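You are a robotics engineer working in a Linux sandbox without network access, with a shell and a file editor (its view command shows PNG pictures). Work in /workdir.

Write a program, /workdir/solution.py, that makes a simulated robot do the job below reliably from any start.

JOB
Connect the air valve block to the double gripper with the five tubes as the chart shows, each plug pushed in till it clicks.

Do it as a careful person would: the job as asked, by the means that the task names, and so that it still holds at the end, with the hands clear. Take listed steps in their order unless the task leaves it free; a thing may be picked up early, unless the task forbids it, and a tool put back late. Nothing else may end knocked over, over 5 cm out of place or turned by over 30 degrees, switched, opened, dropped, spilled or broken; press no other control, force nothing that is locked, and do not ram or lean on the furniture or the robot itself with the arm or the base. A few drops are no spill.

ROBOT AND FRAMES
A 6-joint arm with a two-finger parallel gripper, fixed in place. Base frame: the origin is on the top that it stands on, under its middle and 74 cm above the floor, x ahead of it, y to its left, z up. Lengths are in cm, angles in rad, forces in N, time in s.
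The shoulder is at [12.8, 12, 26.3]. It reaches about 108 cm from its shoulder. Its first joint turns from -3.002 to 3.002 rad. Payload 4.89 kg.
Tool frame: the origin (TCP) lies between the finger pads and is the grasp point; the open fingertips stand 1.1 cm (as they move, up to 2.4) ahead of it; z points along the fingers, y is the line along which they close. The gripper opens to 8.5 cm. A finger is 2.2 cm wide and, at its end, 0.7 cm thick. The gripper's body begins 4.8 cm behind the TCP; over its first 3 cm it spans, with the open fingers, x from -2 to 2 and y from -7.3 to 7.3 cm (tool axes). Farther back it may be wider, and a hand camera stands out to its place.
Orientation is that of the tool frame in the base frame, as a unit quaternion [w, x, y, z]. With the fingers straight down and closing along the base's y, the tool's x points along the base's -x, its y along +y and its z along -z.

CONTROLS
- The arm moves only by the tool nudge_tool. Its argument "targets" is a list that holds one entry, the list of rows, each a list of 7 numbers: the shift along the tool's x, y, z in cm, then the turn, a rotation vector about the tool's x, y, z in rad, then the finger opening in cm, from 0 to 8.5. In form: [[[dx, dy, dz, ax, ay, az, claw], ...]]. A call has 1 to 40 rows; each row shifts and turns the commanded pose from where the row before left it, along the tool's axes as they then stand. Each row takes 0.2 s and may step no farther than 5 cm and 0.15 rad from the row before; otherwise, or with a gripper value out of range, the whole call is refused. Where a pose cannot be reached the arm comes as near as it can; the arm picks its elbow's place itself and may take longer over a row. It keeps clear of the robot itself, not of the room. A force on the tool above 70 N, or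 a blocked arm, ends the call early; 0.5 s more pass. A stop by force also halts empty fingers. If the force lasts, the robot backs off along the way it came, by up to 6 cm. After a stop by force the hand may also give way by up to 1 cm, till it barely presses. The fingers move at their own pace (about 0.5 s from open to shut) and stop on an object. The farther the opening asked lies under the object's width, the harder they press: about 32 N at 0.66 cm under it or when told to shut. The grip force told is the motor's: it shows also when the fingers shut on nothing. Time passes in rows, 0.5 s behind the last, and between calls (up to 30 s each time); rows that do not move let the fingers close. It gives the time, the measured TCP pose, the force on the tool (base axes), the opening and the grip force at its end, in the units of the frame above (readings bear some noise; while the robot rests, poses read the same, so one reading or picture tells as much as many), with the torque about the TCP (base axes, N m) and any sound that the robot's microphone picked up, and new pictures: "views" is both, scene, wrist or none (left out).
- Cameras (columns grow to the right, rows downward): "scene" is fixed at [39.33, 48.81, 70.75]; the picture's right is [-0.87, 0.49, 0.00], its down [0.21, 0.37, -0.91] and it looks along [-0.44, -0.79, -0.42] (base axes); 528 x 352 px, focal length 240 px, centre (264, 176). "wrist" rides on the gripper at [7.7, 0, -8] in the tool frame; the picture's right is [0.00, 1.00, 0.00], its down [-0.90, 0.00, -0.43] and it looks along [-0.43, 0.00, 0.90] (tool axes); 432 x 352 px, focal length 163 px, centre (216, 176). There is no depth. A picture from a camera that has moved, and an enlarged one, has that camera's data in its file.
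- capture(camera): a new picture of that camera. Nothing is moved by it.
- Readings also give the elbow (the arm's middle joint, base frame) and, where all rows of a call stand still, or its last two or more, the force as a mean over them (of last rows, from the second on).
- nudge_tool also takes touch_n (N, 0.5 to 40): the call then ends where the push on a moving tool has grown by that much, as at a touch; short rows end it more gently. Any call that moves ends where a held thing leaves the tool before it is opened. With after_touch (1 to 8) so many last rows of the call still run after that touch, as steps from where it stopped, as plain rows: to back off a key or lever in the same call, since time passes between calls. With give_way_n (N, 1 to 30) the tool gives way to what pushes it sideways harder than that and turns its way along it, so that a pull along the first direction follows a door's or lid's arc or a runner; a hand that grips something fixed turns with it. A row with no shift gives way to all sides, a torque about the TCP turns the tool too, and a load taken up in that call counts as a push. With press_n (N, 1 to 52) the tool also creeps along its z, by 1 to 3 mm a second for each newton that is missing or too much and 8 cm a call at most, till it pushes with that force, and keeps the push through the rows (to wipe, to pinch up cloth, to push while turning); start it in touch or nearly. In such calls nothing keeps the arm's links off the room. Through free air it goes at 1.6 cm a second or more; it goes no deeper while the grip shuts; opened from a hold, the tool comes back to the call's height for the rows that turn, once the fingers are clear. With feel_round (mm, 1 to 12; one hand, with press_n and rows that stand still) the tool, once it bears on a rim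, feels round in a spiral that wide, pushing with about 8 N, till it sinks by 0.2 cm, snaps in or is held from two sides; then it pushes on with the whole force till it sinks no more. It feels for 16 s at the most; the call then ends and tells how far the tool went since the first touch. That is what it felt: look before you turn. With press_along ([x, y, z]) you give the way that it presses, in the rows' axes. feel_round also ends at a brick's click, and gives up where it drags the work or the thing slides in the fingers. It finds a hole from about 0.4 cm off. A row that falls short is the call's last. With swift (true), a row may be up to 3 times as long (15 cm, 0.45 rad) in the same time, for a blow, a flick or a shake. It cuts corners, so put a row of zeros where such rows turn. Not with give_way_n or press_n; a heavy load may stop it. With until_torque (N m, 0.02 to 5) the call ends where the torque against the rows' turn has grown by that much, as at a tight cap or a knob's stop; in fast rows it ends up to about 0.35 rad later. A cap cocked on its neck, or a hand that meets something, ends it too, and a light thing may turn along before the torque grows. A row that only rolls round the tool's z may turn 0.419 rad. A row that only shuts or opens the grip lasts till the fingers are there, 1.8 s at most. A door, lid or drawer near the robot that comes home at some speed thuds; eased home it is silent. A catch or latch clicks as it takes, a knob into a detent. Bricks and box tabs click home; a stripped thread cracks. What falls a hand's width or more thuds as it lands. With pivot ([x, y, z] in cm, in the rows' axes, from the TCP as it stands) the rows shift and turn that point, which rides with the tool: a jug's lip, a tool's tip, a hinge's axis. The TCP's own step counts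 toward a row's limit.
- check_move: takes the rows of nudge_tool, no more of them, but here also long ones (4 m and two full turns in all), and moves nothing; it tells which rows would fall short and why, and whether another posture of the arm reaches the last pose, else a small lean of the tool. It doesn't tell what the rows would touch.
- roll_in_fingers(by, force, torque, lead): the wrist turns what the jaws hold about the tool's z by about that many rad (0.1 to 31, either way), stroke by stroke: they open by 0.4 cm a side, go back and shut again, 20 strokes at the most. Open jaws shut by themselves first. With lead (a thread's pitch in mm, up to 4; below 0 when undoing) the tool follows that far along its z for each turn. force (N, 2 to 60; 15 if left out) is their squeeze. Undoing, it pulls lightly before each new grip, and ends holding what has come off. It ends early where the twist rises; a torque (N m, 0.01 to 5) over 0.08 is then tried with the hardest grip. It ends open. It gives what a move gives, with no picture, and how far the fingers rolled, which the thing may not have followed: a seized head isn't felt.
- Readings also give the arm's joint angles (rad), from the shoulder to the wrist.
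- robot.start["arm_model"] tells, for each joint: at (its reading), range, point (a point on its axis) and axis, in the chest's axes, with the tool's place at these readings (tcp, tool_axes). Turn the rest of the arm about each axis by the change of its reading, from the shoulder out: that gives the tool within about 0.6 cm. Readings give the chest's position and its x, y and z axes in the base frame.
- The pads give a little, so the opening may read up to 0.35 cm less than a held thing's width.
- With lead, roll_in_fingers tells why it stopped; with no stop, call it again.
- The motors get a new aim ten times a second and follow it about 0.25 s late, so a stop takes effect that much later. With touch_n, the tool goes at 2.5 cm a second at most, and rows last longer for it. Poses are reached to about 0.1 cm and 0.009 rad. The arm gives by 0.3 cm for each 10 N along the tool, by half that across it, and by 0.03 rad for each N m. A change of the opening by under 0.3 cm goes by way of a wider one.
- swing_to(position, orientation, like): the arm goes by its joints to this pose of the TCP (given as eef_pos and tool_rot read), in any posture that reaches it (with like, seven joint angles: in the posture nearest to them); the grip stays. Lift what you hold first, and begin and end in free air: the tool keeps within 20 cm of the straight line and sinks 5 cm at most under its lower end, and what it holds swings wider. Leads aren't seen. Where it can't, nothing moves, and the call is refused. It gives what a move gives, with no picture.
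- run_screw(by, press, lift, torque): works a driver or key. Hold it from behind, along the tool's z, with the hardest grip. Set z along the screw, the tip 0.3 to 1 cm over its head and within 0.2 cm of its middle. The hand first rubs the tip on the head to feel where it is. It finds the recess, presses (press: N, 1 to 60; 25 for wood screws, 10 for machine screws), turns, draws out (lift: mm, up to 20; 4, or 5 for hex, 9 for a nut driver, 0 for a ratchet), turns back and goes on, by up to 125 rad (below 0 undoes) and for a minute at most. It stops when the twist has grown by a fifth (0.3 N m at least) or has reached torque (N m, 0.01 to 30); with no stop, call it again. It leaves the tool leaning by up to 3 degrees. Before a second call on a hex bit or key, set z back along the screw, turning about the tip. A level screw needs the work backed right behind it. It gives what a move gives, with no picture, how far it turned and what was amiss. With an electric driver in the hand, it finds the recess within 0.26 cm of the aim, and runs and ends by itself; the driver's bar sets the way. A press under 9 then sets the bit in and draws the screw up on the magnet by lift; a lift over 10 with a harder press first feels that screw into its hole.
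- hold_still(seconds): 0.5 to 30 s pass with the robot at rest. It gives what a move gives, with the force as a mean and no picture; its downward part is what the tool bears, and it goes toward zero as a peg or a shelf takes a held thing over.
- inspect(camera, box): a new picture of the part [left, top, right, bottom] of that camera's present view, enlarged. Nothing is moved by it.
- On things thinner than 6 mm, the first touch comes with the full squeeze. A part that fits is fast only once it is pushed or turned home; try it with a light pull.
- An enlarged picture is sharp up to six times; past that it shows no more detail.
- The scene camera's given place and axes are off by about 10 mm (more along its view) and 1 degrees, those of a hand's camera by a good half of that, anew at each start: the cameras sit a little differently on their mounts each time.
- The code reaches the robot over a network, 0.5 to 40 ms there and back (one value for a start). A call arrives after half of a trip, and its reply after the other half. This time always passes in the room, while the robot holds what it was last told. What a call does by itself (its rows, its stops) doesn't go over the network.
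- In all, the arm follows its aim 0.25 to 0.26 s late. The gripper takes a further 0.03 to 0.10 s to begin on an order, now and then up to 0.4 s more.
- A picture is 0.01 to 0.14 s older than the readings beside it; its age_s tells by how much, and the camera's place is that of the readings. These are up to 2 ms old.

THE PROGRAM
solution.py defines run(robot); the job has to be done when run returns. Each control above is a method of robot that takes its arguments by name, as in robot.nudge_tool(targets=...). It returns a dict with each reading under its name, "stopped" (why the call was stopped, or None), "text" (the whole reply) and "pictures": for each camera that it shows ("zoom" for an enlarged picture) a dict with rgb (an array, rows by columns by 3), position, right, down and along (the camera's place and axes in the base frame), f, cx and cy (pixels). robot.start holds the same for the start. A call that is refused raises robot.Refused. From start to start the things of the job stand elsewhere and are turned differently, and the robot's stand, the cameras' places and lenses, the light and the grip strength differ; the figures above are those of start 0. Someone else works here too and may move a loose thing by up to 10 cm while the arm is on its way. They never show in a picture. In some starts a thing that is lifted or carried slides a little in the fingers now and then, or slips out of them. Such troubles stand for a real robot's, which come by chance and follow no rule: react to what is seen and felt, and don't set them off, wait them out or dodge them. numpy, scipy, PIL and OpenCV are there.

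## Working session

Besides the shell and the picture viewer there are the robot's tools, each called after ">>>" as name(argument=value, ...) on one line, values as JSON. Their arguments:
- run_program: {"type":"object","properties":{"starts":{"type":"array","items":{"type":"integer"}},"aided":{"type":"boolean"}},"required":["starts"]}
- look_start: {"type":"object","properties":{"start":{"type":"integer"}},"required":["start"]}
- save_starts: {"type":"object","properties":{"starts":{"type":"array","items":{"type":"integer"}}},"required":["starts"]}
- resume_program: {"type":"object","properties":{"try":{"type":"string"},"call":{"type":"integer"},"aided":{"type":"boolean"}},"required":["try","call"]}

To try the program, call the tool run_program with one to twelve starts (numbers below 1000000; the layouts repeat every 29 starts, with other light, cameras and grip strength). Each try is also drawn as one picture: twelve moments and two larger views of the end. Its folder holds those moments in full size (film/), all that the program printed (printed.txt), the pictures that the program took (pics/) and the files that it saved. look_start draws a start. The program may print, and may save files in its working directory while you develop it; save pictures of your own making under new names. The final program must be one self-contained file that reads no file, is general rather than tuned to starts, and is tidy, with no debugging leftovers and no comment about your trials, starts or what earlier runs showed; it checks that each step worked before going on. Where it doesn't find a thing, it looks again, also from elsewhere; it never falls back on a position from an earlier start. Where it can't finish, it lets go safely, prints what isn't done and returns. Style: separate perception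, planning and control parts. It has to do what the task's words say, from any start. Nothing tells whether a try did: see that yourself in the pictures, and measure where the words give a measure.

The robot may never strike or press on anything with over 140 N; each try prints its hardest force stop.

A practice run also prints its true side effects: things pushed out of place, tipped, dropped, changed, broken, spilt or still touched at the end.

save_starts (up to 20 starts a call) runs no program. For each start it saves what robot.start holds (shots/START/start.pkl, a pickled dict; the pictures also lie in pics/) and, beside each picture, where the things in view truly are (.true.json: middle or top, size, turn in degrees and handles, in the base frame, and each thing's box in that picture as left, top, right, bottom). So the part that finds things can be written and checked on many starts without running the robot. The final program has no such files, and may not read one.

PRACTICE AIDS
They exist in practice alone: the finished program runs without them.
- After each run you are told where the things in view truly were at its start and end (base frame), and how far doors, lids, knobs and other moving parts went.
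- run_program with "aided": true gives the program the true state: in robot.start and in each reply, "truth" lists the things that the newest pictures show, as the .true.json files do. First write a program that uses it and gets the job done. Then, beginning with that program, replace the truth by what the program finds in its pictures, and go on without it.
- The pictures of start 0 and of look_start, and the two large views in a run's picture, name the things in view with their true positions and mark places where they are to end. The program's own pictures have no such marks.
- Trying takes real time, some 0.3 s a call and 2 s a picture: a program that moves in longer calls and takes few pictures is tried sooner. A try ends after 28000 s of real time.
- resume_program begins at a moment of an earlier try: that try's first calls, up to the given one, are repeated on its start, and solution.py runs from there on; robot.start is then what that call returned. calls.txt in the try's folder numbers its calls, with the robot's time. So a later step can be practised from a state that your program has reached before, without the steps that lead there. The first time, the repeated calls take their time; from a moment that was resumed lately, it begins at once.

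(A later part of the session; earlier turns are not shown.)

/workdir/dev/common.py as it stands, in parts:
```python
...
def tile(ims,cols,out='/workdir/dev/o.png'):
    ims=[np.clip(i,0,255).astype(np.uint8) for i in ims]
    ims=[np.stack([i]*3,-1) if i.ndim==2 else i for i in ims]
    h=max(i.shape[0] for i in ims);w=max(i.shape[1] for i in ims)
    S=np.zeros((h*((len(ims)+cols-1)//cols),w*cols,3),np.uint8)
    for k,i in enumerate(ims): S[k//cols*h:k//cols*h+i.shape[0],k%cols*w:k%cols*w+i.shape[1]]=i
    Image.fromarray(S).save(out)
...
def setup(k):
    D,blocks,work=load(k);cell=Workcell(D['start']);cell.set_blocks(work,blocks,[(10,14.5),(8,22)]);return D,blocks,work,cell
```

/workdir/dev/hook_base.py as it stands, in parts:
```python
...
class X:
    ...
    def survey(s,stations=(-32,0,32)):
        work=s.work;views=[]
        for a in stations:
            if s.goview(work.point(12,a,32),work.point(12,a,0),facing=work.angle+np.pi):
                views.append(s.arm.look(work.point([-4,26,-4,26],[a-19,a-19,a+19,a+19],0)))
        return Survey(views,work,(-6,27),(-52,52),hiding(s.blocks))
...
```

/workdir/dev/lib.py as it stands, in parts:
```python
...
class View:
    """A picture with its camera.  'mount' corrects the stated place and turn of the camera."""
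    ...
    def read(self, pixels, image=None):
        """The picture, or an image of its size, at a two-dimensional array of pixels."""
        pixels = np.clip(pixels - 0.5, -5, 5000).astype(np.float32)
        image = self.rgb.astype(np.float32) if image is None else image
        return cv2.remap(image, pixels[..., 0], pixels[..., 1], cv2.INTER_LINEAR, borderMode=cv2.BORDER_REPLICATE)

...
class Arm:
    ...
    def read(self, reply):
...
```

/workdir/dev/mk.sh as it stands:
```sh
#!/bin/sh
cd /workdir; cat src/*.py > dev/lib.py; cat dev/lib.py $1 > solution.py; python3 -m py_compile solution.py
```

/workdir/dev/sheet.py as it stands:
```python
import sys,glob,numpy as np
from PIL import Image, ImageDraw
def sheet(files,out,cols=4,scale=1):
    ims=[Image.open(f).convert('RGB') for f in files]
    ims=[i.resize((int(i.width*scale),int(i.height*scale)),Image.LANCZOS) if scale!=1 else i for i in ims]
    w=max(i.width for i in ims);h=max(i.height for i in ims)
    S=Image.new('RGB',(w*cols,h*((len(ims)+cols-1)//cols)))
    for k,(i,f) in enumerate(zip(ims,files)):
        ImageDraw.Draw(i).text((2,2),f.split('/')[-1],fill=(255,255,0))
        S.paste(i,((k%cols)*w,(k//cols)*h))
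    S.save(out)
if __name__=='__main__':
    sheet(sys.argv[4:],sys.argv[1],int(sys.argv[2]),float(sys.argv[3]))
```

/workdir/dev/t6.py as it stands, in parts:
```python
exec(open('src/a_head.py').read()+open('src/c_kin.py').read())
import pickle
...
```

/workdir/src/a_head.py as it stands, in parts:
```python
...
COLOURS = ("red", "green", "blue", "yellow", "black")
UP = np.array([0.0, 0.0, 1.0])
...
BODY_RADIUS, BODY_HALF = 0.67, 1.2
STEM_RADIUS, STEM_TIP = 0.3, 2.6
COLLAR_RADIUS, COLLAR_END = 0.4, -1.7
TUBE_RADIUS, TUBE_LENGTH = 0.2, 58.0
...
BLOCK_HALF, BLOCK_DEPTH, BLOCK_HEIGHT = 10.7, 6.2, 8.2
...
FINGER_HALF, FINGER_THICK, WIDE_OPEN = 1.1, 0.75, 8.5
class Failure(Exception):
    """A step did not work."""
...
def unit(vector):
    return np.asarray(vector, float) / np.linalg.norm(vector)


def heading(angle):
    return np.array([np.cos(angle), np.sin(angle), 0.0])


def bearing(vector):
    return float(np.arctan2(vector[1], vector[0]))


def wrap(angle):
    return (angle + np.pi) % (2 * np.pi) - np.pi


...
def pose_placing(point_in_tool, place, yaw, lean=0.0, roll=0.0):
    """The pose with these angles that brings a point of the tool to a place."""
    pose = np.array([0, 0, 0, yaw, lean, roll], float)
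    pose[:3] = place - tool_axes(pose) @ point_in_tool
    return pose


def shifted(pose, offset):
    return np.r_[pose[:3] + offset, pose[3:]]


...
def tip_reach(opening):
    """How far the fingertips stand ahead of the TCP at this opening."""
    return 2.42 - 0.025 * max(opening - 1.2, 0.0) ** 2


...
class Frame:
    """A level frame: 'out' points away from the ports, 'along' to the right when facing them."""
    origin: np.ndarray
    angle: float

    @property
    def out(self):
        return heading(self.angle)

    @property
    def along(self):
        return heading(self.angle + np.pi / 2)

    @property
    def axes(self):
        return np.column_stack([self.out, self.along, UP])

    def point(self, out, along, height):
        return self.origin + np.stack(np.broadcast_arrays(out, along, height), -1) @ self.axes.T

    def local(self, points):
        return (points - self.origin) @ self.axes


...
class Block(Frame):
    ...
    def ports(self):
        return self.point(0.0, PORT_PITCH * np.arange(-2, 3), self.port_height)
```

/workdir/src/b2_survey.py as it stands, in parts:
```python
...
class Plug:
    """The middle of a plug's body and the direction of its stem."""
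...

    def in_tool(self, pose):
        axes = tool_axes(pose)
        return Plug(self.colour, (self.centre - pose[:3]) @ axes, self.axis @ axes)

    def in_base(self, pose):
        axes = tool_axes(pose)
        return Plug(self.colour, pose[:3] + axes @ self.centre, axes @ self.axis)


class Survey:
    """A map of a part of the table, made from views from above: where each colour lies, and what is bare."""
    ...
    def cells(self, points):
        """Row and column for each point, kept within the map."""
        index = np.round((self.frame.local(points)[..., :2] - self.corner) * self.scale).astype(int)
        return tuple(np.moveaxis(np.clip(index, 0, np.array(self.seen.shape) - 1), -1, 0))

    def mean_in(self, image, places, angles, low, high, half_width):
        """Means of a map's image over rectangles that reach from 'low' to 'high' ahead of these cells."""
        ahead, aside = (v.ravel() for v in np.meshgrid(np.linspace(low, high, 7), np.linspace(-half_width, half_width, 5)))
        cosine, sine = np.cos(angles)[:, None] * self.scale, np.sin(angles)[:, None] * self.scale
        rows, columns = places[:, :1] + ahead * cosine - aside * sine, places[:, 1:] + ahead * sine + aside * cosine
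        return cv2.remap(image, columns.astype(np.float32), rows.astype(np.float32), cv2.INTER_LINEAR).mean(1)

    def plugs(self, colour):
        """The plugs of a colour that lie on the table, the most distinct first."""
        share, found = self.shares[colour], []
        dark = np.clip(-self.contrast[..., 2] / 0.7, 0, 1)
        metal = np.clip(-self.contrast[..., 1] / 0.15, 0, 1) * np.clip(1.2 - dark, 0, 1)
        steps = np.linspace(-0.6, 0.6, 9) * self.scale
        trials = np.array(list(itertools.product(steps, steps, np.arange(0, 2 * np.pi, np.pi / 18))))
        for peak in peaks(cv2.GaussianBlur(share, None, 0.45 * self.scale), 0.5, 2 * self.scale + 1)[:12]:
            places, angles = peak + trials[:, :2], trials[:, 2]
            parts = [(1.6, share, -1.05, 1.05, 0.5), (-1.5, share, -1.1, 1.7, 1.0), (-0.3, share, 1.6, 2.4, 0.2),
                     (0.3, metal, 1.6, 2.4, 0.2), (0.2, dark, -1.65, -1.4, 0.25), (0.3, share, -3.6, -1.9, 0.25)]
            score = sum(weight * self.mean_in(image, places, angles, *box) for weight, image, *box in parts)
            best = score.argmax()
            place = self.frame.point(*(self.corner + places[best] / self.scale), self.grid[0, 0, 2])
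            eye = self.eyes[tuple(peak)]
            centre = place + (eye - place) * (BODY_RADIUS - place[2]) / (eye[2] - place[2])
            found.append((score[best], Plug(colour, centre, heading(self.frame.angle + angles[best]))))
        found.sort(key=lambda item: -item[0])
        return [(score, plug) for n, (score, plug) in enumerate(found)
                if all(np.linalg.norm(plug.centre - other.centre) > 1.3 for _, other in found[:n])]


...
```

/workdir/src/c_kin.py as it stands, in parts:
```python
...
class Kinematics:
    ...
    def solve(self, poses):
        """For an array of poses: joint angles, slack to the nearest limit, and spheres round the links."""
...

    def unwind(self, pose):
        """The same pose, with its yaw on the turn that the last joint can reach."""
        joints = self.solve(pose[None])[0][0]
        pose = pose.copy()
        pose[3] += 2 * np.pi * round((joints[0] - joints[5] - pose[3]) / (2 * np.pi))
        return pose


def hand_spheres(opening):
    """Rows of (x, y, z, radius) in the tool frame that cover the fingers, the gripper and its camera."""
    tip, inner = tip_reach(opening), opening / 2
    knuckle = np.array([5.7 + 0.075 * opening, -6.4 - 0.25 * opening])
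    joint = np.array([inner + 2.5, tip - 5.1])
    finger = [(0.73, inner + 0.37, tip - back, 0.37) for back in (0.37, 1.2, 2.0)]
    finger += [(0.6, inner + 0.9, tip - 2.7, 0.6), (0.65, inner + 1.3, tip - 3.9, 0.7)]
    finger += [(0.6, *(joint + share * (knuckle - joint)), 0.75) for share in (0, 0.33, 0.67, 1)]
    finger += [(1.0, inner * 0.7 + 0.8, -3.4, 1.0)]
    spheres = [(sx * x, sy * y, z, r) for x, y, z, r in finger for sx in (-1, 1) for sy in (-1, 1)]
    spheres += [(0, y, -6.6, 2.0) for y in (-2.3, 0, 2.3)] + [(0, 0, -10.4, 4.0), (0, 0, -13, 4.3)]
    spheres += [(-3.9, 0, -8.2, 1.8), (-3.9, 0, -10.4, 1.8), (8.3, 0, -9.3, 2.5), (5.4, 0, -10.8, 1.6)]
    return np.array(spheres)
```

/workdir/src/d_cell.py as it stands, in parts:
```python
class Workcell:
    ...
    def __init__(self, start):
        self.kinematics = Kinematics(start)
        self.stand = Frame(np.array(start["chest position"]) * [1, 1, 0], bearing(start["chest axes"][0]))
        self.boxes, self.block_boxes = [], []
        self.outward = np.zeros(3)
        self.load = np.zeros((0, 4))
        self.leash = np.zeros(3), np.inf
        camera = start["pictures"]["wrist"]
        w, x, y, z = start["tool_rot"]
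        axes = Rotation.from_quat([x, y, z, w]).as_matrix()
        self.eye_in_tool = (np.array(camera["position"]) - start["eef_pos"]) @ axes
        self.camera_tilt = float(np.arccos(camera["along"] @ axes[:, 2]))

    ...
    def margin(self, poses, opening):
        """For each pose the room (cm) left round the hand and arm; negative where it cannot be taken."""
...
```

>>> run_program(starts=[3], aided=true)

```text
start 3: the program ran to its end; ended at 364 s after 252 calls; force stops 0; side effects: none; picture: runs/012_start3/film.png
truly, at the start (base frame, cm): blue air tube middle [43.3, -40.4, 0.3]; blue tube plug middle [44.0, -71.2, 0.7], turned 1.0 degrees; blue tube plug middle [42.7, -9.7, 0.7], turned -179.0 degrees; red air tube middle [40.5, -33.3, 0.3]; red tube plug middle [40.9, -64.0, 0.7], turned 1.0 degrees; red tube plug middle [40.1, -2.6, 0.7], turned -180.0 degrees; green air tube middle [35.6, -43.9, 0.3]; green tube plug middle [34.1, -74.6, 0.7], turned -1.0 degrees; green tube plug middle [37.2, -13.2, 0.7], turned -3.0 degrees; yellow air tube middle [29.7, -21.6, 0.3]; yellow tube plug middle [32.2, -52.3, 0.7], turned 5.0 degrees; yellow tube plug middle [26.8, 9.0, 0.7], turned -175.0 degrees; black air tube middle [25.6, -36.7, 0.3]; black tube plug middle [24.4, -5.9, 0.7], turned 2.0 degrees; air line chart middle [0.2, -58.4, 13.3], turned 98.0 degrees
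truly, at the end (base frame, cm): blue air tube middle [43.7, -40.4, 0.3]; blue tube plug middle [42.7, -9.7, 0.7], turned -176.0 degrees; red air tube middle [38.4, -40.3, 1.3]; red tube plug middle [25.3, -32.4, 4.8], turned -98.0 degrees; green air tube middle [38.6, -36.4, 1.1]; green tube plug middle [37.4, -7.8, 0.7], turned -8.0 degrees; yellow air tube middle [29.7, -21.6, 0.3]; yellow tube plug middle [26.8, 9.0, 0.7], turned -175.0 degrees; black air tube middle [25.6, -36.7, 0.3]; black tube plug middle [24.4, -5.9, 0.7], turned 2.0 degrees
6 side 0.01 score 0.62
(0.35, 0) from [0.28 0.3  0.05] to [-1.07 -0.   -0.03] [ 5.46 -0.17 -0.08] 5 stopped in row 3: it sank and bears again, or is held from two sides; the commanded pose is now the measured one ["joints allow a turn about the tool's z of: [3.84, -2.094]", 'the tool went since the first touch: [-0.96, -0.27, -0.01]', 'stopped in row 3: it sank and bears again, or is held from two sides; the commanded pose is now the measured one']
   out [ 0.92 -0.04 -0.08]
(0, 0.35) from [0.3  0.03 0.37] to [-0.92 -0.02  0.09] [ 5.4   0.37 -0.47] 4 stopped in row 3: it sank and bears again, or is held from two sides; the commanded pose is now the measured one ["joints allow a turn about the tool's z of: [3.84, -2.094]", 'the tool went since the first touch: [-0.83, -0.02, -0.17]', 'stopped in row 3: it sank and bears again, or is held from two sides; the commanded pose is now the measured one']
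   out [ 1.07 -0.02  0.13]
(-0.2, -0.3) from [ 0.34 -0.19 -0.28] to [-0.94  0.    0.08] [6.26 0.45 0.08] 6 stopped in row 3: it sank and bears again, or is held from two sides; the commanded pose is now the measured one ["joints allow a turn about the tool's z of: [3.84, -2.094]", 'the tool went since the first touch: [-0.86, 0.16, 0.42]', 'stopped in row 3: it sank and bears again, or is held from two sides; the commanded pose is now the measured one']
   out [ 0.98 -0.03  0.08]
 inhand d axial -0.12 up -0.20 pitch -0.018 side 0.03 score 0.64
   push [ 0.33 -0.02  0.05] [-0.11  0.03 -0.23] False
   push [0.11 0.07 0.06] [ 0.07 -0.16  0.22] False
   push [-0.08  0.03  0.03] [-0.36  0.25 -0.06] False
   push [-0.26 -0.01  0.03] [ 0.06  0.05 -0.24] False
   push [-0.42 -0.02  0.07] [ 1.44 -2.1   0.84] False
   push [-0.54 -0.03  0.08] [ 3.01 -2.76 -0.99] False
   push [-0.76 -0.02  0.06] [ 3.09 -2.33  1.49] False
   push [-0.92  0.01  0.08] [ 6.16 -2.61 -1.13] False
   push [-1.   -0.02  0.06] [ 8.07 -1.95  1.28] False
   push [-1.12 -0.02  0.06] [11.84 -0.56  0.72] False
   push [-1.32 -0.01  0.07] [10.81 -2.7  -0.48] False
   push [-1.51 -0.02  0.04] [10.82  0.12  0.29] True
   push [-1.52 -0.02  0.04] [19.97 -0.51 -3.64] False
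   push [-1.52 -0.01  0.02] [23.23 -1.85 -2.  ] False
   pull [-1.52  0.    0.02] [19.52  0.3  -1.29]
   pull [-1.52 -0.    0.02] [13.91 -0.98 -3.58]
   pull [-1.53 -0.01  0.03] [ 7.58 -1.72 -2.85]
   pull [-1.52 -0.01  0.03] [ 1.22 -2.34 -1.85]
   pull [-1.53  0.01  0.03] [-4.71 -1.91 -0.48]
   pull [-1.46 -0.02  0.06] [-9.24 -3.57  0.87]
```

```bash
cd /workdir; R=runs/012_start3; cut -c1-190 $R/printed.txt | head -62; python3 dev/sheet.py dev/o.png 3 1 $(ls $R/pics/*zoom*.png | tail -3)
```

```text
[Block(origin=array([ 24.54, -53.96,   0.  ]), angle=np.float64(-0.0024009252350840793), port_height=np.float64(4.773713227283331)), Block(origin=array([ 24.55, -23.96,   0.  ]), angle=np.fl
pick green [  9.52 -35.32   0.67] margin [3.97]
 fit [0.01 0.19 0.  ] -0.06 0.51
 at [-0.05  0.05  0.01  0.   -0.01  0.  ] [ 0.5 -0.2 -0.5]
 width 1.33 [ 0.11 -0.41  0.03]
 inhand d axial 0.42 up -0.27 pitch 0.043 side -0.00 score 0.55
(0, 0) from [ 0.56 -0.01 -0.04] to [-0.35 -0.01  0.  ] [ 2.98 -2.49 -1.12] True
(0.12, 0) from [ 0.45  0.09 -0.02] to [-0.18  0.01  0.  ] [ 0.81 -2.8   0.2 ] False
(0.2, 0) from [ 0.5   0.23 -0.  ] to [-0.1   0.13  0.05] [ 1.71 -2.3   0.  ] False
(-0.12, 0) from [ 0.49 -0.06  0.1 ] to [-0.38 -0.01  0.06] [ 2.97  0.3  -2.79] True
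(-0.2, 0) from [ 0.5  -0.21  0.05] to [-0.44 -0.03  0.06] [3.94 3.69 0.76] True
(0, 0.12) from [0.46 0.07 0.12] to [-0.15  0.04  0.09] [ 0.9  0.  -0.5] False
(0, 0.2) from [0.45 0.03 0.12] to [-0.21 -0.04  0.11] [ 0.1 -0.3 -0.3] False
(0, -0.12) from [ 0.43 -0.02 -0.07] to [-0.18 -0.01  0.04] [-0.6 -0.7  0.9] False
(0, -0.2) from [ 0.56 -0.   -0.21] to [-0.15 -0.02 -0.04] [0.3 0.  1.1] False
(0, -0.3) from [ 0.52  0.02 -0.29] to [ 0.    0.07 -0.28] [1.3 0.5 0.5] False
 inhand d axial 0.20 up -0.12 pitch -0.003 side -0.02 score 0.54
(0.35, 0) from [ 0.29  0.34 -0.02] to [-0.88 -0.03  0.03] [ 6.04 -0.04 -0.07] 6 stopped in row 3: it sank and bears again, or is held from two sides; the commanded pose is now the measured o
   out [1.14 0.02 0.06]
(0, 0.35) from [ 0.31 -0.06  0.35] to [-0.82 -0.02  0.05] [ 5.54  0.01 -0.33] 4 stopped in row 3: it sank and bears again, or is held from two sides; the commanded pose is now the measured o
   out [ 1.2  -0.03 -0.02]
(-0.2, -0.3) from [ 0.28 -0.18 -0.32] to [-0.9  -0.04  0.02] [6.35 0.51 0.21] 6 stopped in row 3: it sank and bears again, or is held from two sides; the commanded pose is now the measured o
   out [ 1.14 -0.05  0.  ]
 inhand d axial 0.66 up -0.46 pitch 0.073 side 0.01 score 0.60
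   push [ 0.28 -0.08  0.03] [0.27 0.03 0.1 ] False
   push [0.06 0.01 0.02] [ 0.07 -0.08 -0.03] False
   push [-0.12 -0.04  0.01] [-0.05  0.04  0.04] False
   push [-0.33 -0.02  0.03] [2.32 1.31 0.84] False
   push [-0.44 -0.03  0.04] [3.57 1.38 0.63] False
   push [-0.67 -0.01  0.04] [ 2.62  1.38 -0.08] False
   push [-0.8  -0.02  0.05] [5.16 1.78 0.3 ] False
   push [-0.91 -0.02  0.03] [8.55 2.2  0.05] False
   push [-0.95 -0.02  0.05] [11.23  0.37 -1.08] False
   push [-1.19 -0.02  0.03] [ 8.99  0.25 -0.98] False
   push [-1.36 -0.03  0.03] [10.79  0.05 -1.25] True
   push [-1.37 -0.02  0.02] [15.89 -0.68 -0.89] False
   push [-1.37 -0.03  0.02] [21.52 -0.31 -1.7 ] False
   push [-1.4   0.   -0.03] [26.27  0.12 -2.13] False
   pull [-1.41  0.01 -0.03] [21.66 -0.7  -1.9 ]
   pull [-1.42  0.01 -0.02] [16.19 -1.25 -1.56]
   pull [-1.41  0.01 -0.02] [ 9.42  1.44 -0.76]
   pull [-1.41 -0.02  0.01] [ 3.74  1.56 -0.47]
   pull [-1.41 -0.03  0.01] [-2.23  0.54 -0.19]
   pull [-1.41 -0.02  0.01] [-8.15  0.28  0.09]
pick red [15.47 36.02  0.67] margin [-0.12]
 fit [ 0.11 -0.03  0.  ] 0.01 0.65
 at [ 0.02 -0.07 -0.04 -0.    0.   -0.  ] [-0.5 -0.4  0.4]
 width 1.38 [-0.14 -0.02 -0.27]
 inhand d axial -0.08 up -0.09 pitch 0.051 side 0.02 score 0.60
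(0, 0) from [0.56 0.03 0.05] to [-0.47 -0.01  0.  ] [ 2.41  0.84 -1.09] True
(0.12, 0) from [0.55 0.17 0.05] to [-0.47  0.03 -0.  ] [ 3.55 -5.04 -2.22] True
(0.2, 0) from [0.52 0.21 0.  ] to [-0.3   0.04  0.02] [ 0.3 -0.4 -0.6] False
(-0.12, 0) from [ 0.52 -0.1   0.07] to [-0.26 -0.09  0.02] [0.  0.6 0.2] False
(-0.2, 0) from [ 0.42 -0.15 -0.01] to [-0.23 -0.1   0.  ] [ 1.5  0.4 -0.4] False
(0, 0.12) from [0.53 0.02 0.17] to [-0.31  0.    0.06] [ 0.9 -1.1 -0.1] False
(0, 0.2) from [ 0.53 -0.05  0.18] to [-0.24 -0.05  0.2 ] [ 1.4  0.1 -1.3] False
(0, -0.12) from [ 0.5  -0.02 -0.09] to [-0.32 -0.03  0.04] [4.64 0.59 2.25] False
(0, -0.2) from [ 0.48  0.02 -0.19] to [-0.53 -0.04 -0.02] [3.1  0.66 2.74] True
(0, -0.3) from [ 0.48  0.06 -0.31] to [-0.11  0.02 -0.32] [1.6 0.3 0.5] False
 inhand d axial -0.08 up -0.18 pitch 0.036 side 0.01 score 0.62
(0.35, 0) from [0.28 0.3  0.05] to [-1.07 -0.   -0.03] [ 5.46 -0.17 -0.08] 5 stopped in row 3: it sank and bears again, or is held from two sides; the commanded pose is now the measured one 
   out [ 0.92 -0.04 -0.08]
```

View /workdir/dev/o.png

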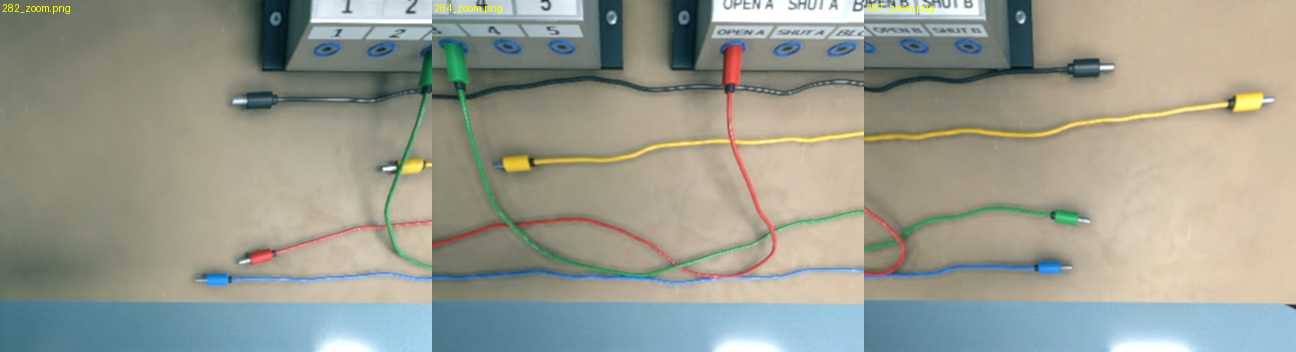

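```bash
cd /workdir; python3 - <<'E'
p='src/c_kin.py';s=open(p).read()
a=s.index('    def unwind');b=s.index('def hand_spheres')
s=s[:a]+'''    def unwind(self, poses):
        """The same pose or poses, with the yaw on the turn that the last joint can reach."""
        poses = np.array(poses, float)
        rows = poses.reshape(-1, 6)
        joints = self.solve(rows)[0]
        rows[:, 3] += 2 * np.pi * np.round((joints[:, 0] - joints[:, 5] - rows[:, 3]) / (2 * np.pi))
        return poses


'''+s[b:]
open(p,'w').write(s)

p='src/b2_survey.py';s=open(p).read()
s=s.replace('''        return [(score, plug) for n, (score, plug) in enumerate(found)
                if all(np.linalg.norm(plug.centre - other.centre) > 1.3 for _, other in found[:n])]
''','''        return [plug for n, (score, plug) in enumerate(found)
                if score > 0.85 and all(np.linalg.norm(plug.centre - other.centre) > 1.3 for _, other in found[:n])]

    def places(self, colours, level=0.5):
        """The points of the map that show one of these colours.  Black must be darker than a shadow."""
        return self.grid[self.mask(colours, level)]

    def mask(self, colours, level):
        return np.any([self.shares[colour] > level + 0.35 * (colour == "black") for colour in colours], axis=0)

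    def clearance(self, colours):
        """For each cell, how far it is from these colours and from the end of the bare table."""
        return ndimage.distance_transform_edt(self.table & self.seen & ~self.mask(colours, 0.2)) / self.scale

    def trace(self, colour, start, direction=None):
        """Follows a tube from a point, across short gaps.  Returns points on it, 1 cm apart."""
        place = (self.frame.local(start)[:2] - self.corner) * self.scale
        angle, sweep = (0.0, np.pi) if direction is None else (bearing(direction) - self.frame.angle, 0.6)
        points, missed = [], 0
        while missed < 4 and len(points) < TUBE_LENGTH:
            turns = np.linspace(-sweep, sweep, 41)
            found = self.mean_in(self.shares[colour], np.tile(place, (41, 1)), angle + turns, 0.6, 2.2 + missed, 0.1)
            best = (found - 0.1 * (turns / sweep) ** 2).argmax()
            missed = missed + 1 if found[best] < 0.12 else 0
            angle, sweep = angle + turns[best], 0.6
            place = place + self.scale * heading(angle)[:2]
            points.append(self.frame.point(*(self.corner + place / self.scale), TUBE_RADIUS))
        return np.array(points[:len(points) - missed])
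''')
s=s.replace('''    def in_tool(self, pose):''','''    @property
    def across(self):
        return unit(np.cross(UP, self.axis))

    def footprint(self):
        """Points that cover the plug, seen from above."""
        return np.array([self.centre + ahead * self.axis + side * (BODY_RADIUS if abs(ahead) < BODY_HALF else STEM_RADIUS) * self.across
                         for ahead in np.arange(COLLAR_END, STEM_TIP, 0.15) for side in np.linspace(-1, 1, 7)])

    def in_tool(self, pose):''')
open(p,'w').write(s)

p='src/d_cell.py';s=open(p).read()
s=s.replace('''        self.block_boxes = []
        for block, (half, height) in zip(blocks, tops):
            self.block_boxes += [(block, (-BLOCK_DEPTH, -BLOCK_HALF, 0), (0, BLOCK_HALF, BLOCK_HEIGHT)),
                                 (block, (-BLOCK_DEPTH, -BLOCK_HALF - 1.9, 0), (0, BLOCK_HALF + 1.9, 0.55)),
                                 (block, (-BLOCK_DEPTH, -half, 0), (-2.35, half, height))]
        chart = [(work, (-60, -60, 0), (-21, 25, 27)), (work, (-60, -60, 0), (-12, 25, 13))]
        plate = (self.stand, (-16, -21.5, 0), (16, 12.5, 10.2))
        self.boxes = [*self.block_boxes, *chart, plate]
''','''        self.boxes = [(self.stand, (-16, -21.5, 0), (16, 12.5, 10.2))]
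        for block, (half, height) in zip(blocks, tops):
            self.boxes += [(block, (-BLOCK_DEPTH, -BLOCK_HALF, 0), (0, BLOCK_HALF, BLOCK_HEIGHT)),
                           (block, (-BLOCK_DEPTH, -BLOCK_HALF - 1.9, 0), (0.2, BLOCK_HALF + 1.9, 0.55)),
                           (block, (-BLOCK_DEPTH, -half, 0), (-2.35, half, height))]
        self.hiding = [(frame, np.array(low) - 0.2, np.array(high) + 0.15) for frame, low, high in self.boxes]
        self.boxes += [(work, (-60, -60, 0), (-21, 25, 27)), (work, (-60, -60, 0), (-12, 25, 13))]
''').replace("self.boxes, self.block_boxes = [], []","self.boxes, self.hiding = [], []")
open(p,'w').write(s)
E
cat > src/e_plan.py <<'E'


@dataclass(eq=False)
class End:
    """One end of a tube, and the port that it belongs in."""
    colour: str
    block: Block
    port: np.ndarray
    name: str
    other: "End" = field(default=None, repr=False)
    plug: Plug = None
    seated: bool = False
    misses: int = 0     # failed tries since the plug was last moved
    turns: int = 0      # all tries

    @property
    def anchor(self):
        return self.other.port if self.other.seated else None


@dataclass(frozen=True)
class Grip:
    """A way to take a lying plug by its body."""
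    side: int       # 1: the camera is over the stem, -1: over the tube
    rake: float     # how far the fingers point forward
    roll: float     # how far the hand is tilted about the plug's axis
    depth: float    # how far the fingertips reach past the plug's axis
    opening: float

    FRONT = BODY_HALF - 0.3     # the fingers stay behind the front of the body

    def held(self, colour):
        """The plug in the tool frame."""
        sine, cosine = np.sin(self.rake), np.cos(self.rake)
        forward, down = np.array([self.side * cosine, 0, sine]), np.array([-self.side * sine, 0, cosine])
        ahead = FINGER_HALF * cosine + tip_reach(0) * sine - self.FRONT
        below = FINGER_HALF * sine + tip_reach(0) * cosine - self.depth
        return Plug(colour, ahead * forward + below * down, forward)

    def pose(self, plug):
        yaw = bearing(plug.axis) + (np.pi if self.side > 0 else 0.0)
        return pose_placing(self.held(plug.colour).centre, plug.centre, yaw, self.side * self.rake, self.roll)

    def hindrance(self, ahead, aside, tall):
        """How many of these points round the plug, of these heights, the fingers would meet."""
        corner = self.FRONT - 2 * FINGER_HALF * np.cos(self.rake)
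        rise = np.maximum((ahead - corner) * np.tan(self.rake), (corner - ahead) / np.tan(self.rake + 0.1))
        underside = BODY_RADIUS - self.depth + np.maximum(rise - 0.05, 0) - self.side * aside * np.sin(self.roll)
        swept = (ahead < self.FRONT + 0.1) & (np.abs(aside) < self.opening / 2 + FINGER_THICK + 0.1)
        return np.sum(swept & (underside < tall))


def make_grips(styles, tilts):
    return [Grip(side, rake, roll, depth, opening) for roll, depth in tilts for opening in (2.6, 2.0) for side, rake in styles]


DOCKING_STYLES = (-1, 0.25), (1, 0.62), (1, 0.72), (-1, 0.45)
DOCKING_GRIPS = make_grips(DOCKING_STYLES, [(0, 0.55), (0.1, 0.38), (-0.1, 0.38)])
MOVING_GRIPS = make_grips([(-1, 0.0), (1, 0.0), (-1, 0.25), (1, 0.25)],
                          [(0, 0.55), (0.1, 0.38), (-0.1, 0.38), (0, 0.24), (0.2, 0.22), (-0.2, 0.22)])


def drawn_back(pose, distance):
    """A grasping pose drawn back from the table, the way that its fingers are tilted."""
    return shifted(pose, distance * (np.cos(pose[5]) * UP - np.sin(pose[5]) * heading(pose[3] + np.pi / 2)))


def level_pose(held, place, direction, like):
    """The pose, with a yaw near that of 'like', that holds a plug level with its middle at a place."""
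    side = np.sign(held.axis[0])
    yaw = like[3] + wrap(bearing(direction) + (np.pi if side > 0 else 0.0) - like[3])
    return pose_placing(held.centre, place, yaw, side * np.arctan2(held.axis[2], abs(held.axis[0])))


def docking_pose(held, end, gap, like):
    """The pose that holds a plug square to its port, with its tip a gap in front of it."""
    return level_pose(held, end.port + (gap + STEM_TIP) * end.block.out, -end.block.out, like)


class Planner:
    """Chooses what to do next, where to take hold, and where to lay things down."""

    def __init__(self, cell, work, ends):
        self.cell, self.work, self.ends = cell, work, ends

    def along(self, point):
        return self.work.local(point)[..., 1]

    def assign(self, survey):
        """Gives each unseated end its plug: the left plug of a tube goes to the left port."""
        for end in self.ends:
            end.plug = None
        for colour in COLOURS:
            ends = sorted((end for end in self.ends if end.colour == colour and not end.seated), key=lambda end: self.along(end.port))
            plugs = [plug for plug in survey.plugs(colour) if not self.is_seated(plug, survey)][:len(ends)]
            if len(plugs) == 1:
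                ends = [min(ends, key=lambda end: np.linalg.norm(end.port - plugs[0].centre))]
            for end, plug in zip(ends, sorted(plugs, key=lambda plug: self.along(plug.centre))):
                end.plug = plug

    def is_seated(self, plug, survey):
        """Whether what looks like a lying plug is one that sits in its port."""
        sight = unit(survey.eyes[survey.cells(plug.centre)] - plug.centre)
        return any(np.linalg.norm(np.cross(end.port + 1.5 * end.block.out - plug.centre, sight)) < 1.8
                   for end in self.ends if end.seated and (end.colour == plug.colour or plug.colour == "black"))

    def overhang(self, end, points):
        """How likely it is that this end's tube, once plugged in, arches over each of the points."""
        out = self.work.local(points)[..., 0]
        inward = (self.along(points) - self.along(end.port)) * np.sign(self.along(end.other.port) - self.along(end.port))
        arch = (inward > -3.5) & (inward < 3.5 + 0.25 * out)
        bow = (inward > 0) & (np.abs(self.along(points)) < 22) & (out > 14)
        return np.maximum(arch, 0.4 * bow)

    def choose(self, survey):
        """The next end to work on, and whether to 'connect' it, 'move' its plug or 'drag' its tube clear."""
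        loose, options = [end for end in self.ends if not end.seated], []
        for end in loose:
            cost = 3.0 * end.misses + 0.5 * end.turns
            if end.plug is None:
                options.append((cost + 30, end, "drag"))
                continue
            offside = abs(self.along(end.plug.centre))
            cost += 0.02 * offside + 10 * (offside > 28)
            covers = sum(self.overhang(end, other.plug.centre) for other in loose if other is not end and other.plug)
            if end.misses < 2 and self.grasp(survey, end, DOCKING_GRIPS):
                options.append((cost + 6 * covers + 1, end, "connect"))
                if offside < 28 and end.turns == 0 and not any(other.seated for other in self.ends):
                    options.append((cost + 6, end, "move"))
            elif end.misses % 4 < 3 and self.grasp(survey, end, MOVING_GRIPS):
                options.append((cost + 2 * (offside > 28), end, "move"))
            else:
                options.append((cost + 4 * (offside > 28) - 1, end, "drag"))
        return min(options, key=lambda option: option[0])[1:]

    def obstacles(self, survey, end):
        """What lies round an end's plug: how far ahead and aside, and how tall.  None if it is covered."""
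        plug, parts = end.plug, []
        for colour in COLOURS:
            if colour != end.colour:
                ahead, aside = ((survey.places([colour]) - plug.centre) @ np.array([plug.axis, plug.across]).T).T
                if np.sum((np.abs(ahead) < 1.0) & (np.abs(aside) < 0.4)) > 0.12 * survey.scale ** 2:
                    return None
                beside = np.abs(aside) > (0.95 if colour == "black" else 0.75)
                parts.append((ahead[beside], aside[beside], np.full(beside.sum(), 2 * TUBE_RADIUS)))
        for other in self.ends:
            if other.plug and other is not end:
                ahead, aside = ((other.plug.footprint() - plug.centre) @ np.array([plug.axis, plug.across]).T).T
                parts.append((ahead, aside, np.full(len(ahead), 2 * BODY_RADIUS)))
        return np.concatenate(parts, axis=1)

    def grasp(self, survey, end, grips):
        """The first of these grips that is free for an end's plug, with its pose; None if there is none."""
        obstacles = self.obstacles(survey, end)
        if obstacles is None:
            return None
        for grip in grips:
            if grip.hindrance(*obstacles) <= 0.06 * survey.scale ** 2:
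                pose = self.cell.kinematics.unwind(grip.pose(end.plug))
                poses = [pose, drawn_back(pose, 2), drawn_back(pose, 5)]
                if grips is DOCKING_GRIPS:
                    poses += [docking_pose(grip.held(end.colour), end, gap, pose) for gap in (-1.4, 4)]
                if self.cell.margin(poses, grip.opening).min() > 0.15:
                    return grip, pose
        return None

    def resting_places(self, survey, end, origin):
        """Clear places from which an end's plug can be taken to its port, the best first."""
        outward = np.sign(self.along(end.port) - self.along(end.other.port))
        out, along, turn = (v.ravel() for v in np.meshgrid(np.arange(4, 20, 0.75), np.arange(-12, 44, 1.5), (0, 0.45, 0.9)))
        centres = self.work.point(out, outward * along, BODY_RADIUS)
        axes = outward * np.outer(np.cos(turn), self.work.along) - np.outer(np.sin(turn), self.work.out)
        clearance = survey.clearance([colour for colour in COLOURS if colour != end.colour])
        room = np.min([clearance[survey.cells(centres + ahead * axes)] + spare for ahead, spare in ((-1.3, 0), (0, 0), (1, 0), (2.6, 1))], axis=0)
        cost = 0.08 * np.linalg.norm(centres - origin, axis=1) + 2 * np.maximum(3.0 - room, 0) ** 2 + 0.5 * turn
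        cost += 2 * np.max([self.overhang(other, centres) for other in self.ends if other is not end], axis=0)
        if end.other.seated:
            room[np.linalg.norm(centres - end.anchor - 6 * self.work.out, axis=1) > TUBE_LENGTH - 7] = 0
        elif end.other.plug:
            cost += 0.3 * np.maximum(np.linalg.norm(centres - end.other.plug.centre, axis=1) - TUBE_LENGTH - 9, 0)
        for n in np.argsort(cost + 100 * (room < 1.2))[:250]:
            plug = Plug(end.colour, centres[n], axes[n])
            for grip in DOCKING_GRIPS[:2]:
                pose = self.cell.kinematics.unwind(grip.pose(plug))
                margins = self.cell.margin([pose, docking_pose(grip.held(end.colour), end, 4, pose)], grip.opening)
                if room[n] >= 1.2 and np.linalg.norm(plug.centre - origin) > 2 and margins.min() > 1.0:
                    yield plug
                    break

    def laying_pose(self, survey, end, held, pose):
        """Where to lay down the plug that the hand holds at this pose."""
        for place in self.resting_places(survey, end, held.in_base(pose).centre * [1, 1, 0]):
            goal = level_pose(held, place.centre, place.axis, pose)
            if self.cell.margin([goal, drawn_back(goal, 4)], 2.6).min() > 0.5:
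                return goal
        raise Failure(f"there is no place to lay the plug for {end.name}")

    def tube_from(self, survey, end):
        """Points on the tube, from this end on."""
        if end.plug:
            return survey.trace(end.colour, end.plug.centre + COLLAR_END * end.plug.axis, -end.plug.axis)
        places = survey.places([end.colour], 0.6)
        far_end = end.other.plug.centre if end.other.plug else end.other.port
        for _ in range(8):
            if len(places):
                start = places[np.linalg.norm(places - far_end, axis=1).argmax()]
                points = survey.trace(end.colour, start)
                if len(points) > 10:
                    return points
                places = places[np.linalg.norm(places - start, axis=1) > 3]
        return np.zeros((0, 3))

    def pinches(self, survey, end, points):
        """Poses that pinch a tube, each with the length of tube up to the plug; the best comes first."""
        others = np.concatenate([survey.places([colour for colour in COLOURS if colour != end.colour])]
                                + [other.plug.footprint() for other in self.ends if other.plug])
        options = []
        for n in range(2, min(len(points) - 1, 40)):
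            if end.other.seated and np.linalg.norm(points[n] - end.anchor) < 12:
                break
            for skew, flip in itertools.product((0, 0.5, -0.5), (0, np.pi)):
                yaw = bearing(points[n + 1] - points[n - 1]) + skew + flip
                ahead, aside = np.abs((others - points[n]) @ np.array([heading(yaw), heading(yaw + np.pi / 2)]).T).T
                met = np.sum((ahead < FINGER_HALF + 0.2) & (aside < PINCH_OPENING / 2 + FINGER_THICK + 0.2)) / survey.scale ** 2
                cost = 0.1 * n + 2 * abs(skew) + 5 * (met > 0.03) + 2 * met + 0.5 * np.sin(n * (end.turns + 1))
                options.append((cost, n + 3, [*points[n, :2], tip_reach(0) + 0.07, yaw, 0, 0]))
        options.sort(key=lambda option: option[0])
        for _, length, pose in options:
            pose = self.cell.kinematics.unwind(pose)
            if self.cell.margin([pose, drawn_back(pose, 3), drawn_back(pose, 8)], PINCH_OPENING).min() > 0.25:
                yield pose, length

    def drag(self, survey, end):
        """Where to pinch a tube, how high to lift it and where to lay it, so that its plug comes to lie clear."""
        points = self.tube_from(survey, end)
        if len(points) < 4:
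            raise Failure(f"the {end.colour} tube is not seen")
        plug = end.plug or Plug(end.colour, points[0] + 4 * unit(points[0] - points[3]), unit(points[0] - points[3]))
        places = list(itertools.islice(self.resting_places(survey, end, plug.centre), 80))
        table = ndimage.binary_erosion(survey.table, iterations=2 * survey.scale)
        for pose, length in itertools.islice(self.pinches(survey, end, points), 12):
            for place in places:
                turn = wrap(bearing(place.axis) - bearing(plug.axis))
                lever = Rotation.from_rotvec(turn * UP).apply(pose[:3] - plug.centre)
                goal = np.r_[(place.centre + lever)[:2], pose[2] + 0.5, pose[3] + turn, 0, 0]
                slack = not end.other.seated or np.linalg.norm(goal[:3] - end.anchor) < TUBE_LENGTH - length - 1
                if slack and table[survey.cells(goal[:3])] and self.cell.margin([goal, drawn_back(goal, 6)], PINCH_OPENING).min() > 0.5:
                    return pose, min(3 + 0.4 * length, 11), goal
        raise Failure(f"there is no way to draw the {end.colour} tube clear")
E
sed -i 's/^FINGER_HALF, FINGER_THICK, WIDE_OPEN = .*/FINGER_HALF, FINGER_THICK = 1.1, 0.75\nWIDE_OPEN, PINCH_OPENING = 8.5, 2.0/' src/a_head.py
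sh dev/mk.sh; cd dev; cat >> common.py <<'E'
CHART={'blue':(0,1),'red':(1,0),'green':(2,4),'yellow':(3,2),'black':(4,3)}
def mkends(blocks):
    ends=[]
    for c,ns in CHART.items():
        pair=[End(c,b,b.ports()[n],f'{c}{k}') for k,(b,n) in enumerate(zip(blocks,ns))];pair[0].other,pair[1].other=pair[1],pair[0];ends+=pair
    return ends
PAL=dict(red=(255,0,0),green=(0,200,0),blue=(0,80,255),yellow=(255,255,0),black=(0,0,0))
def paint(S):
    M=np.where(S.seen[...,None],np.where(S.table[...,None],200,140),100)*np.ones(3)
    for c in COLOURS: M=M+(np.array(PAL[c])-M)*S.shares[c][...,None]
    return M.astype(np.uint8).copy()
def arrow(M,S,a,b,col=(255,0,255),w=2):
    r,q=S.cells(np.array([a,b]));cv2.arrowedLine(M,(q[0],r[0]),(q[1],r[1]),col,w)
E
cat > t17.py <<'E'
from common import *
ims=[]
for k in range(20):
    D,blocks,work,cell=setup(k);t=time.time()
    S=Survey([View(p,D['mount']) for p in D['top']],work,(-6,27),(-52,52),cell.hiding);M=paint(S)
    ends=mkends(blocks);P=Planner(cell,work,ends);P.assign(S);out=[]
    for e in ends:
        if e.plug is None: out.append(e.name+':none');continue
        if P.grasp(S,e,DOCKING_GRIPS): continue
        g=P.grasp(S,e,MOVING_GRIPS)
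        try:
            if g:
                goal=P.laying_pose(S,e,g[0].held(e.colour),g[1]);q=g[0].held(e.colour).in_base(goal);arrow(M,S,e.plug.centre,q.centre,(0,255,255),1);arrow(M,S,q.centre,q.tip+q.axis);out.append(e.name+':m(%.1f,%.2f)'%(g[0].roll,g[0].depth))
            else:
                a,h,b=P.drag(S,e);arrow(M,S,a[:3],b[:3],(255,255,255));arrow(M,S,e.plug.centre,e.plug.tip,(255,128,0));out.append(e.name+':DRAG%.0f'%h)
        except Failure as f: out.append(e.name+':'+str(f))
    e,m=P.choose(S)
    print(k,'%.1f'%(time.time()-t),' '.join(out),'->',e.name,m);ims.append(cv2.resize(M,None,fx=.7,fy=.7,interpolation=cv2.INTER_AREA))
tile([ims[i] for i in (0,1,5,6,7,9,13,16,17,18)],2)
E
python3 t17.py
```

```text
0 16.0 green0:m(0.1,0.38) yellow0:DRAG11 black1:m(0.0,0.55) -> yellow0 drag
1 19.8 blue1:DRAG11 green0:there is no way to draw the green tube clear black1:DRAG11 -> green0 drag
2 7.5 yellow0:m(0.1,0.38) black1:m(0.0,0.55) -> yellow0 move
3 9.9 black0:m(0.0,0.55) black1:m(-0.2,0.22) -> black0 move
4 12.8 green1:m(0.1,0.38) black1:m(0.0,0.55) -> yellow0 connect
5 14.1 green0:there is no way to draw the green tube clear black1:m(0.2,0.22) -> green0 drag
6 12.0 green1:there is no way to draw the green tube clear black1:m(0.1,0.38) -> green1 drag
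7 16.6 green1:DRAG5 yellow0:there is no way to draw the yellow tube clear black1:m(0.0,0.24) -> yellow0 drag
8 18.3 yellow0:DRAG9 black1:there is no way to draw the black tube clear -> yellow0 drag
9 12.5 green1:m(0.0,0.55) yellow0:there is no way to draw the yellow tube clear yellow1:m(0.0,0.55) black1:m(0.1,0.38) -> yellow0 drag
10 7.8 black0:m(0.0,0.55) black1:m(0.0,0.55) -> black0 move
11 8.0 red0:DRAG11 black0:m(0.2,0.22) -> red0 drag
12 6.4 black1:m(0.1,0.38) -> yellow0 connect
13 23.7 blue1:there is no way to draw the blue tube clear red0:DRAG11 yellow0:there is no way to draw the yellow tube clear yellow1:there is no way to draw the yellow tube clear -> yellow0 drag
14 12.2 black1:there is no way to draw the black tube clear -> black1 drag
15 11.3 black1:there is no way to draw the black tube clear -> black1 drag
16 5.7 blue1:the blue tube is not seen yellow0:m(0.0,0.24) black1:m(0.0,0.55) -> blue1 drag
17 6.2 green1:m(0.2,0.22) yellow0:the yellow tube is not seen -> yellow0 drag
18 9.1 blue1:DRAG11 yellow0:there is no way to draw the yellow tube clear black0:m(-0.1,0.38) black1:m(0.0,0.55) -> blue1 drag
19 7.0 blue1:m(0.1,0.38) yellow0:DRAG9 -> yellow0 drag
```

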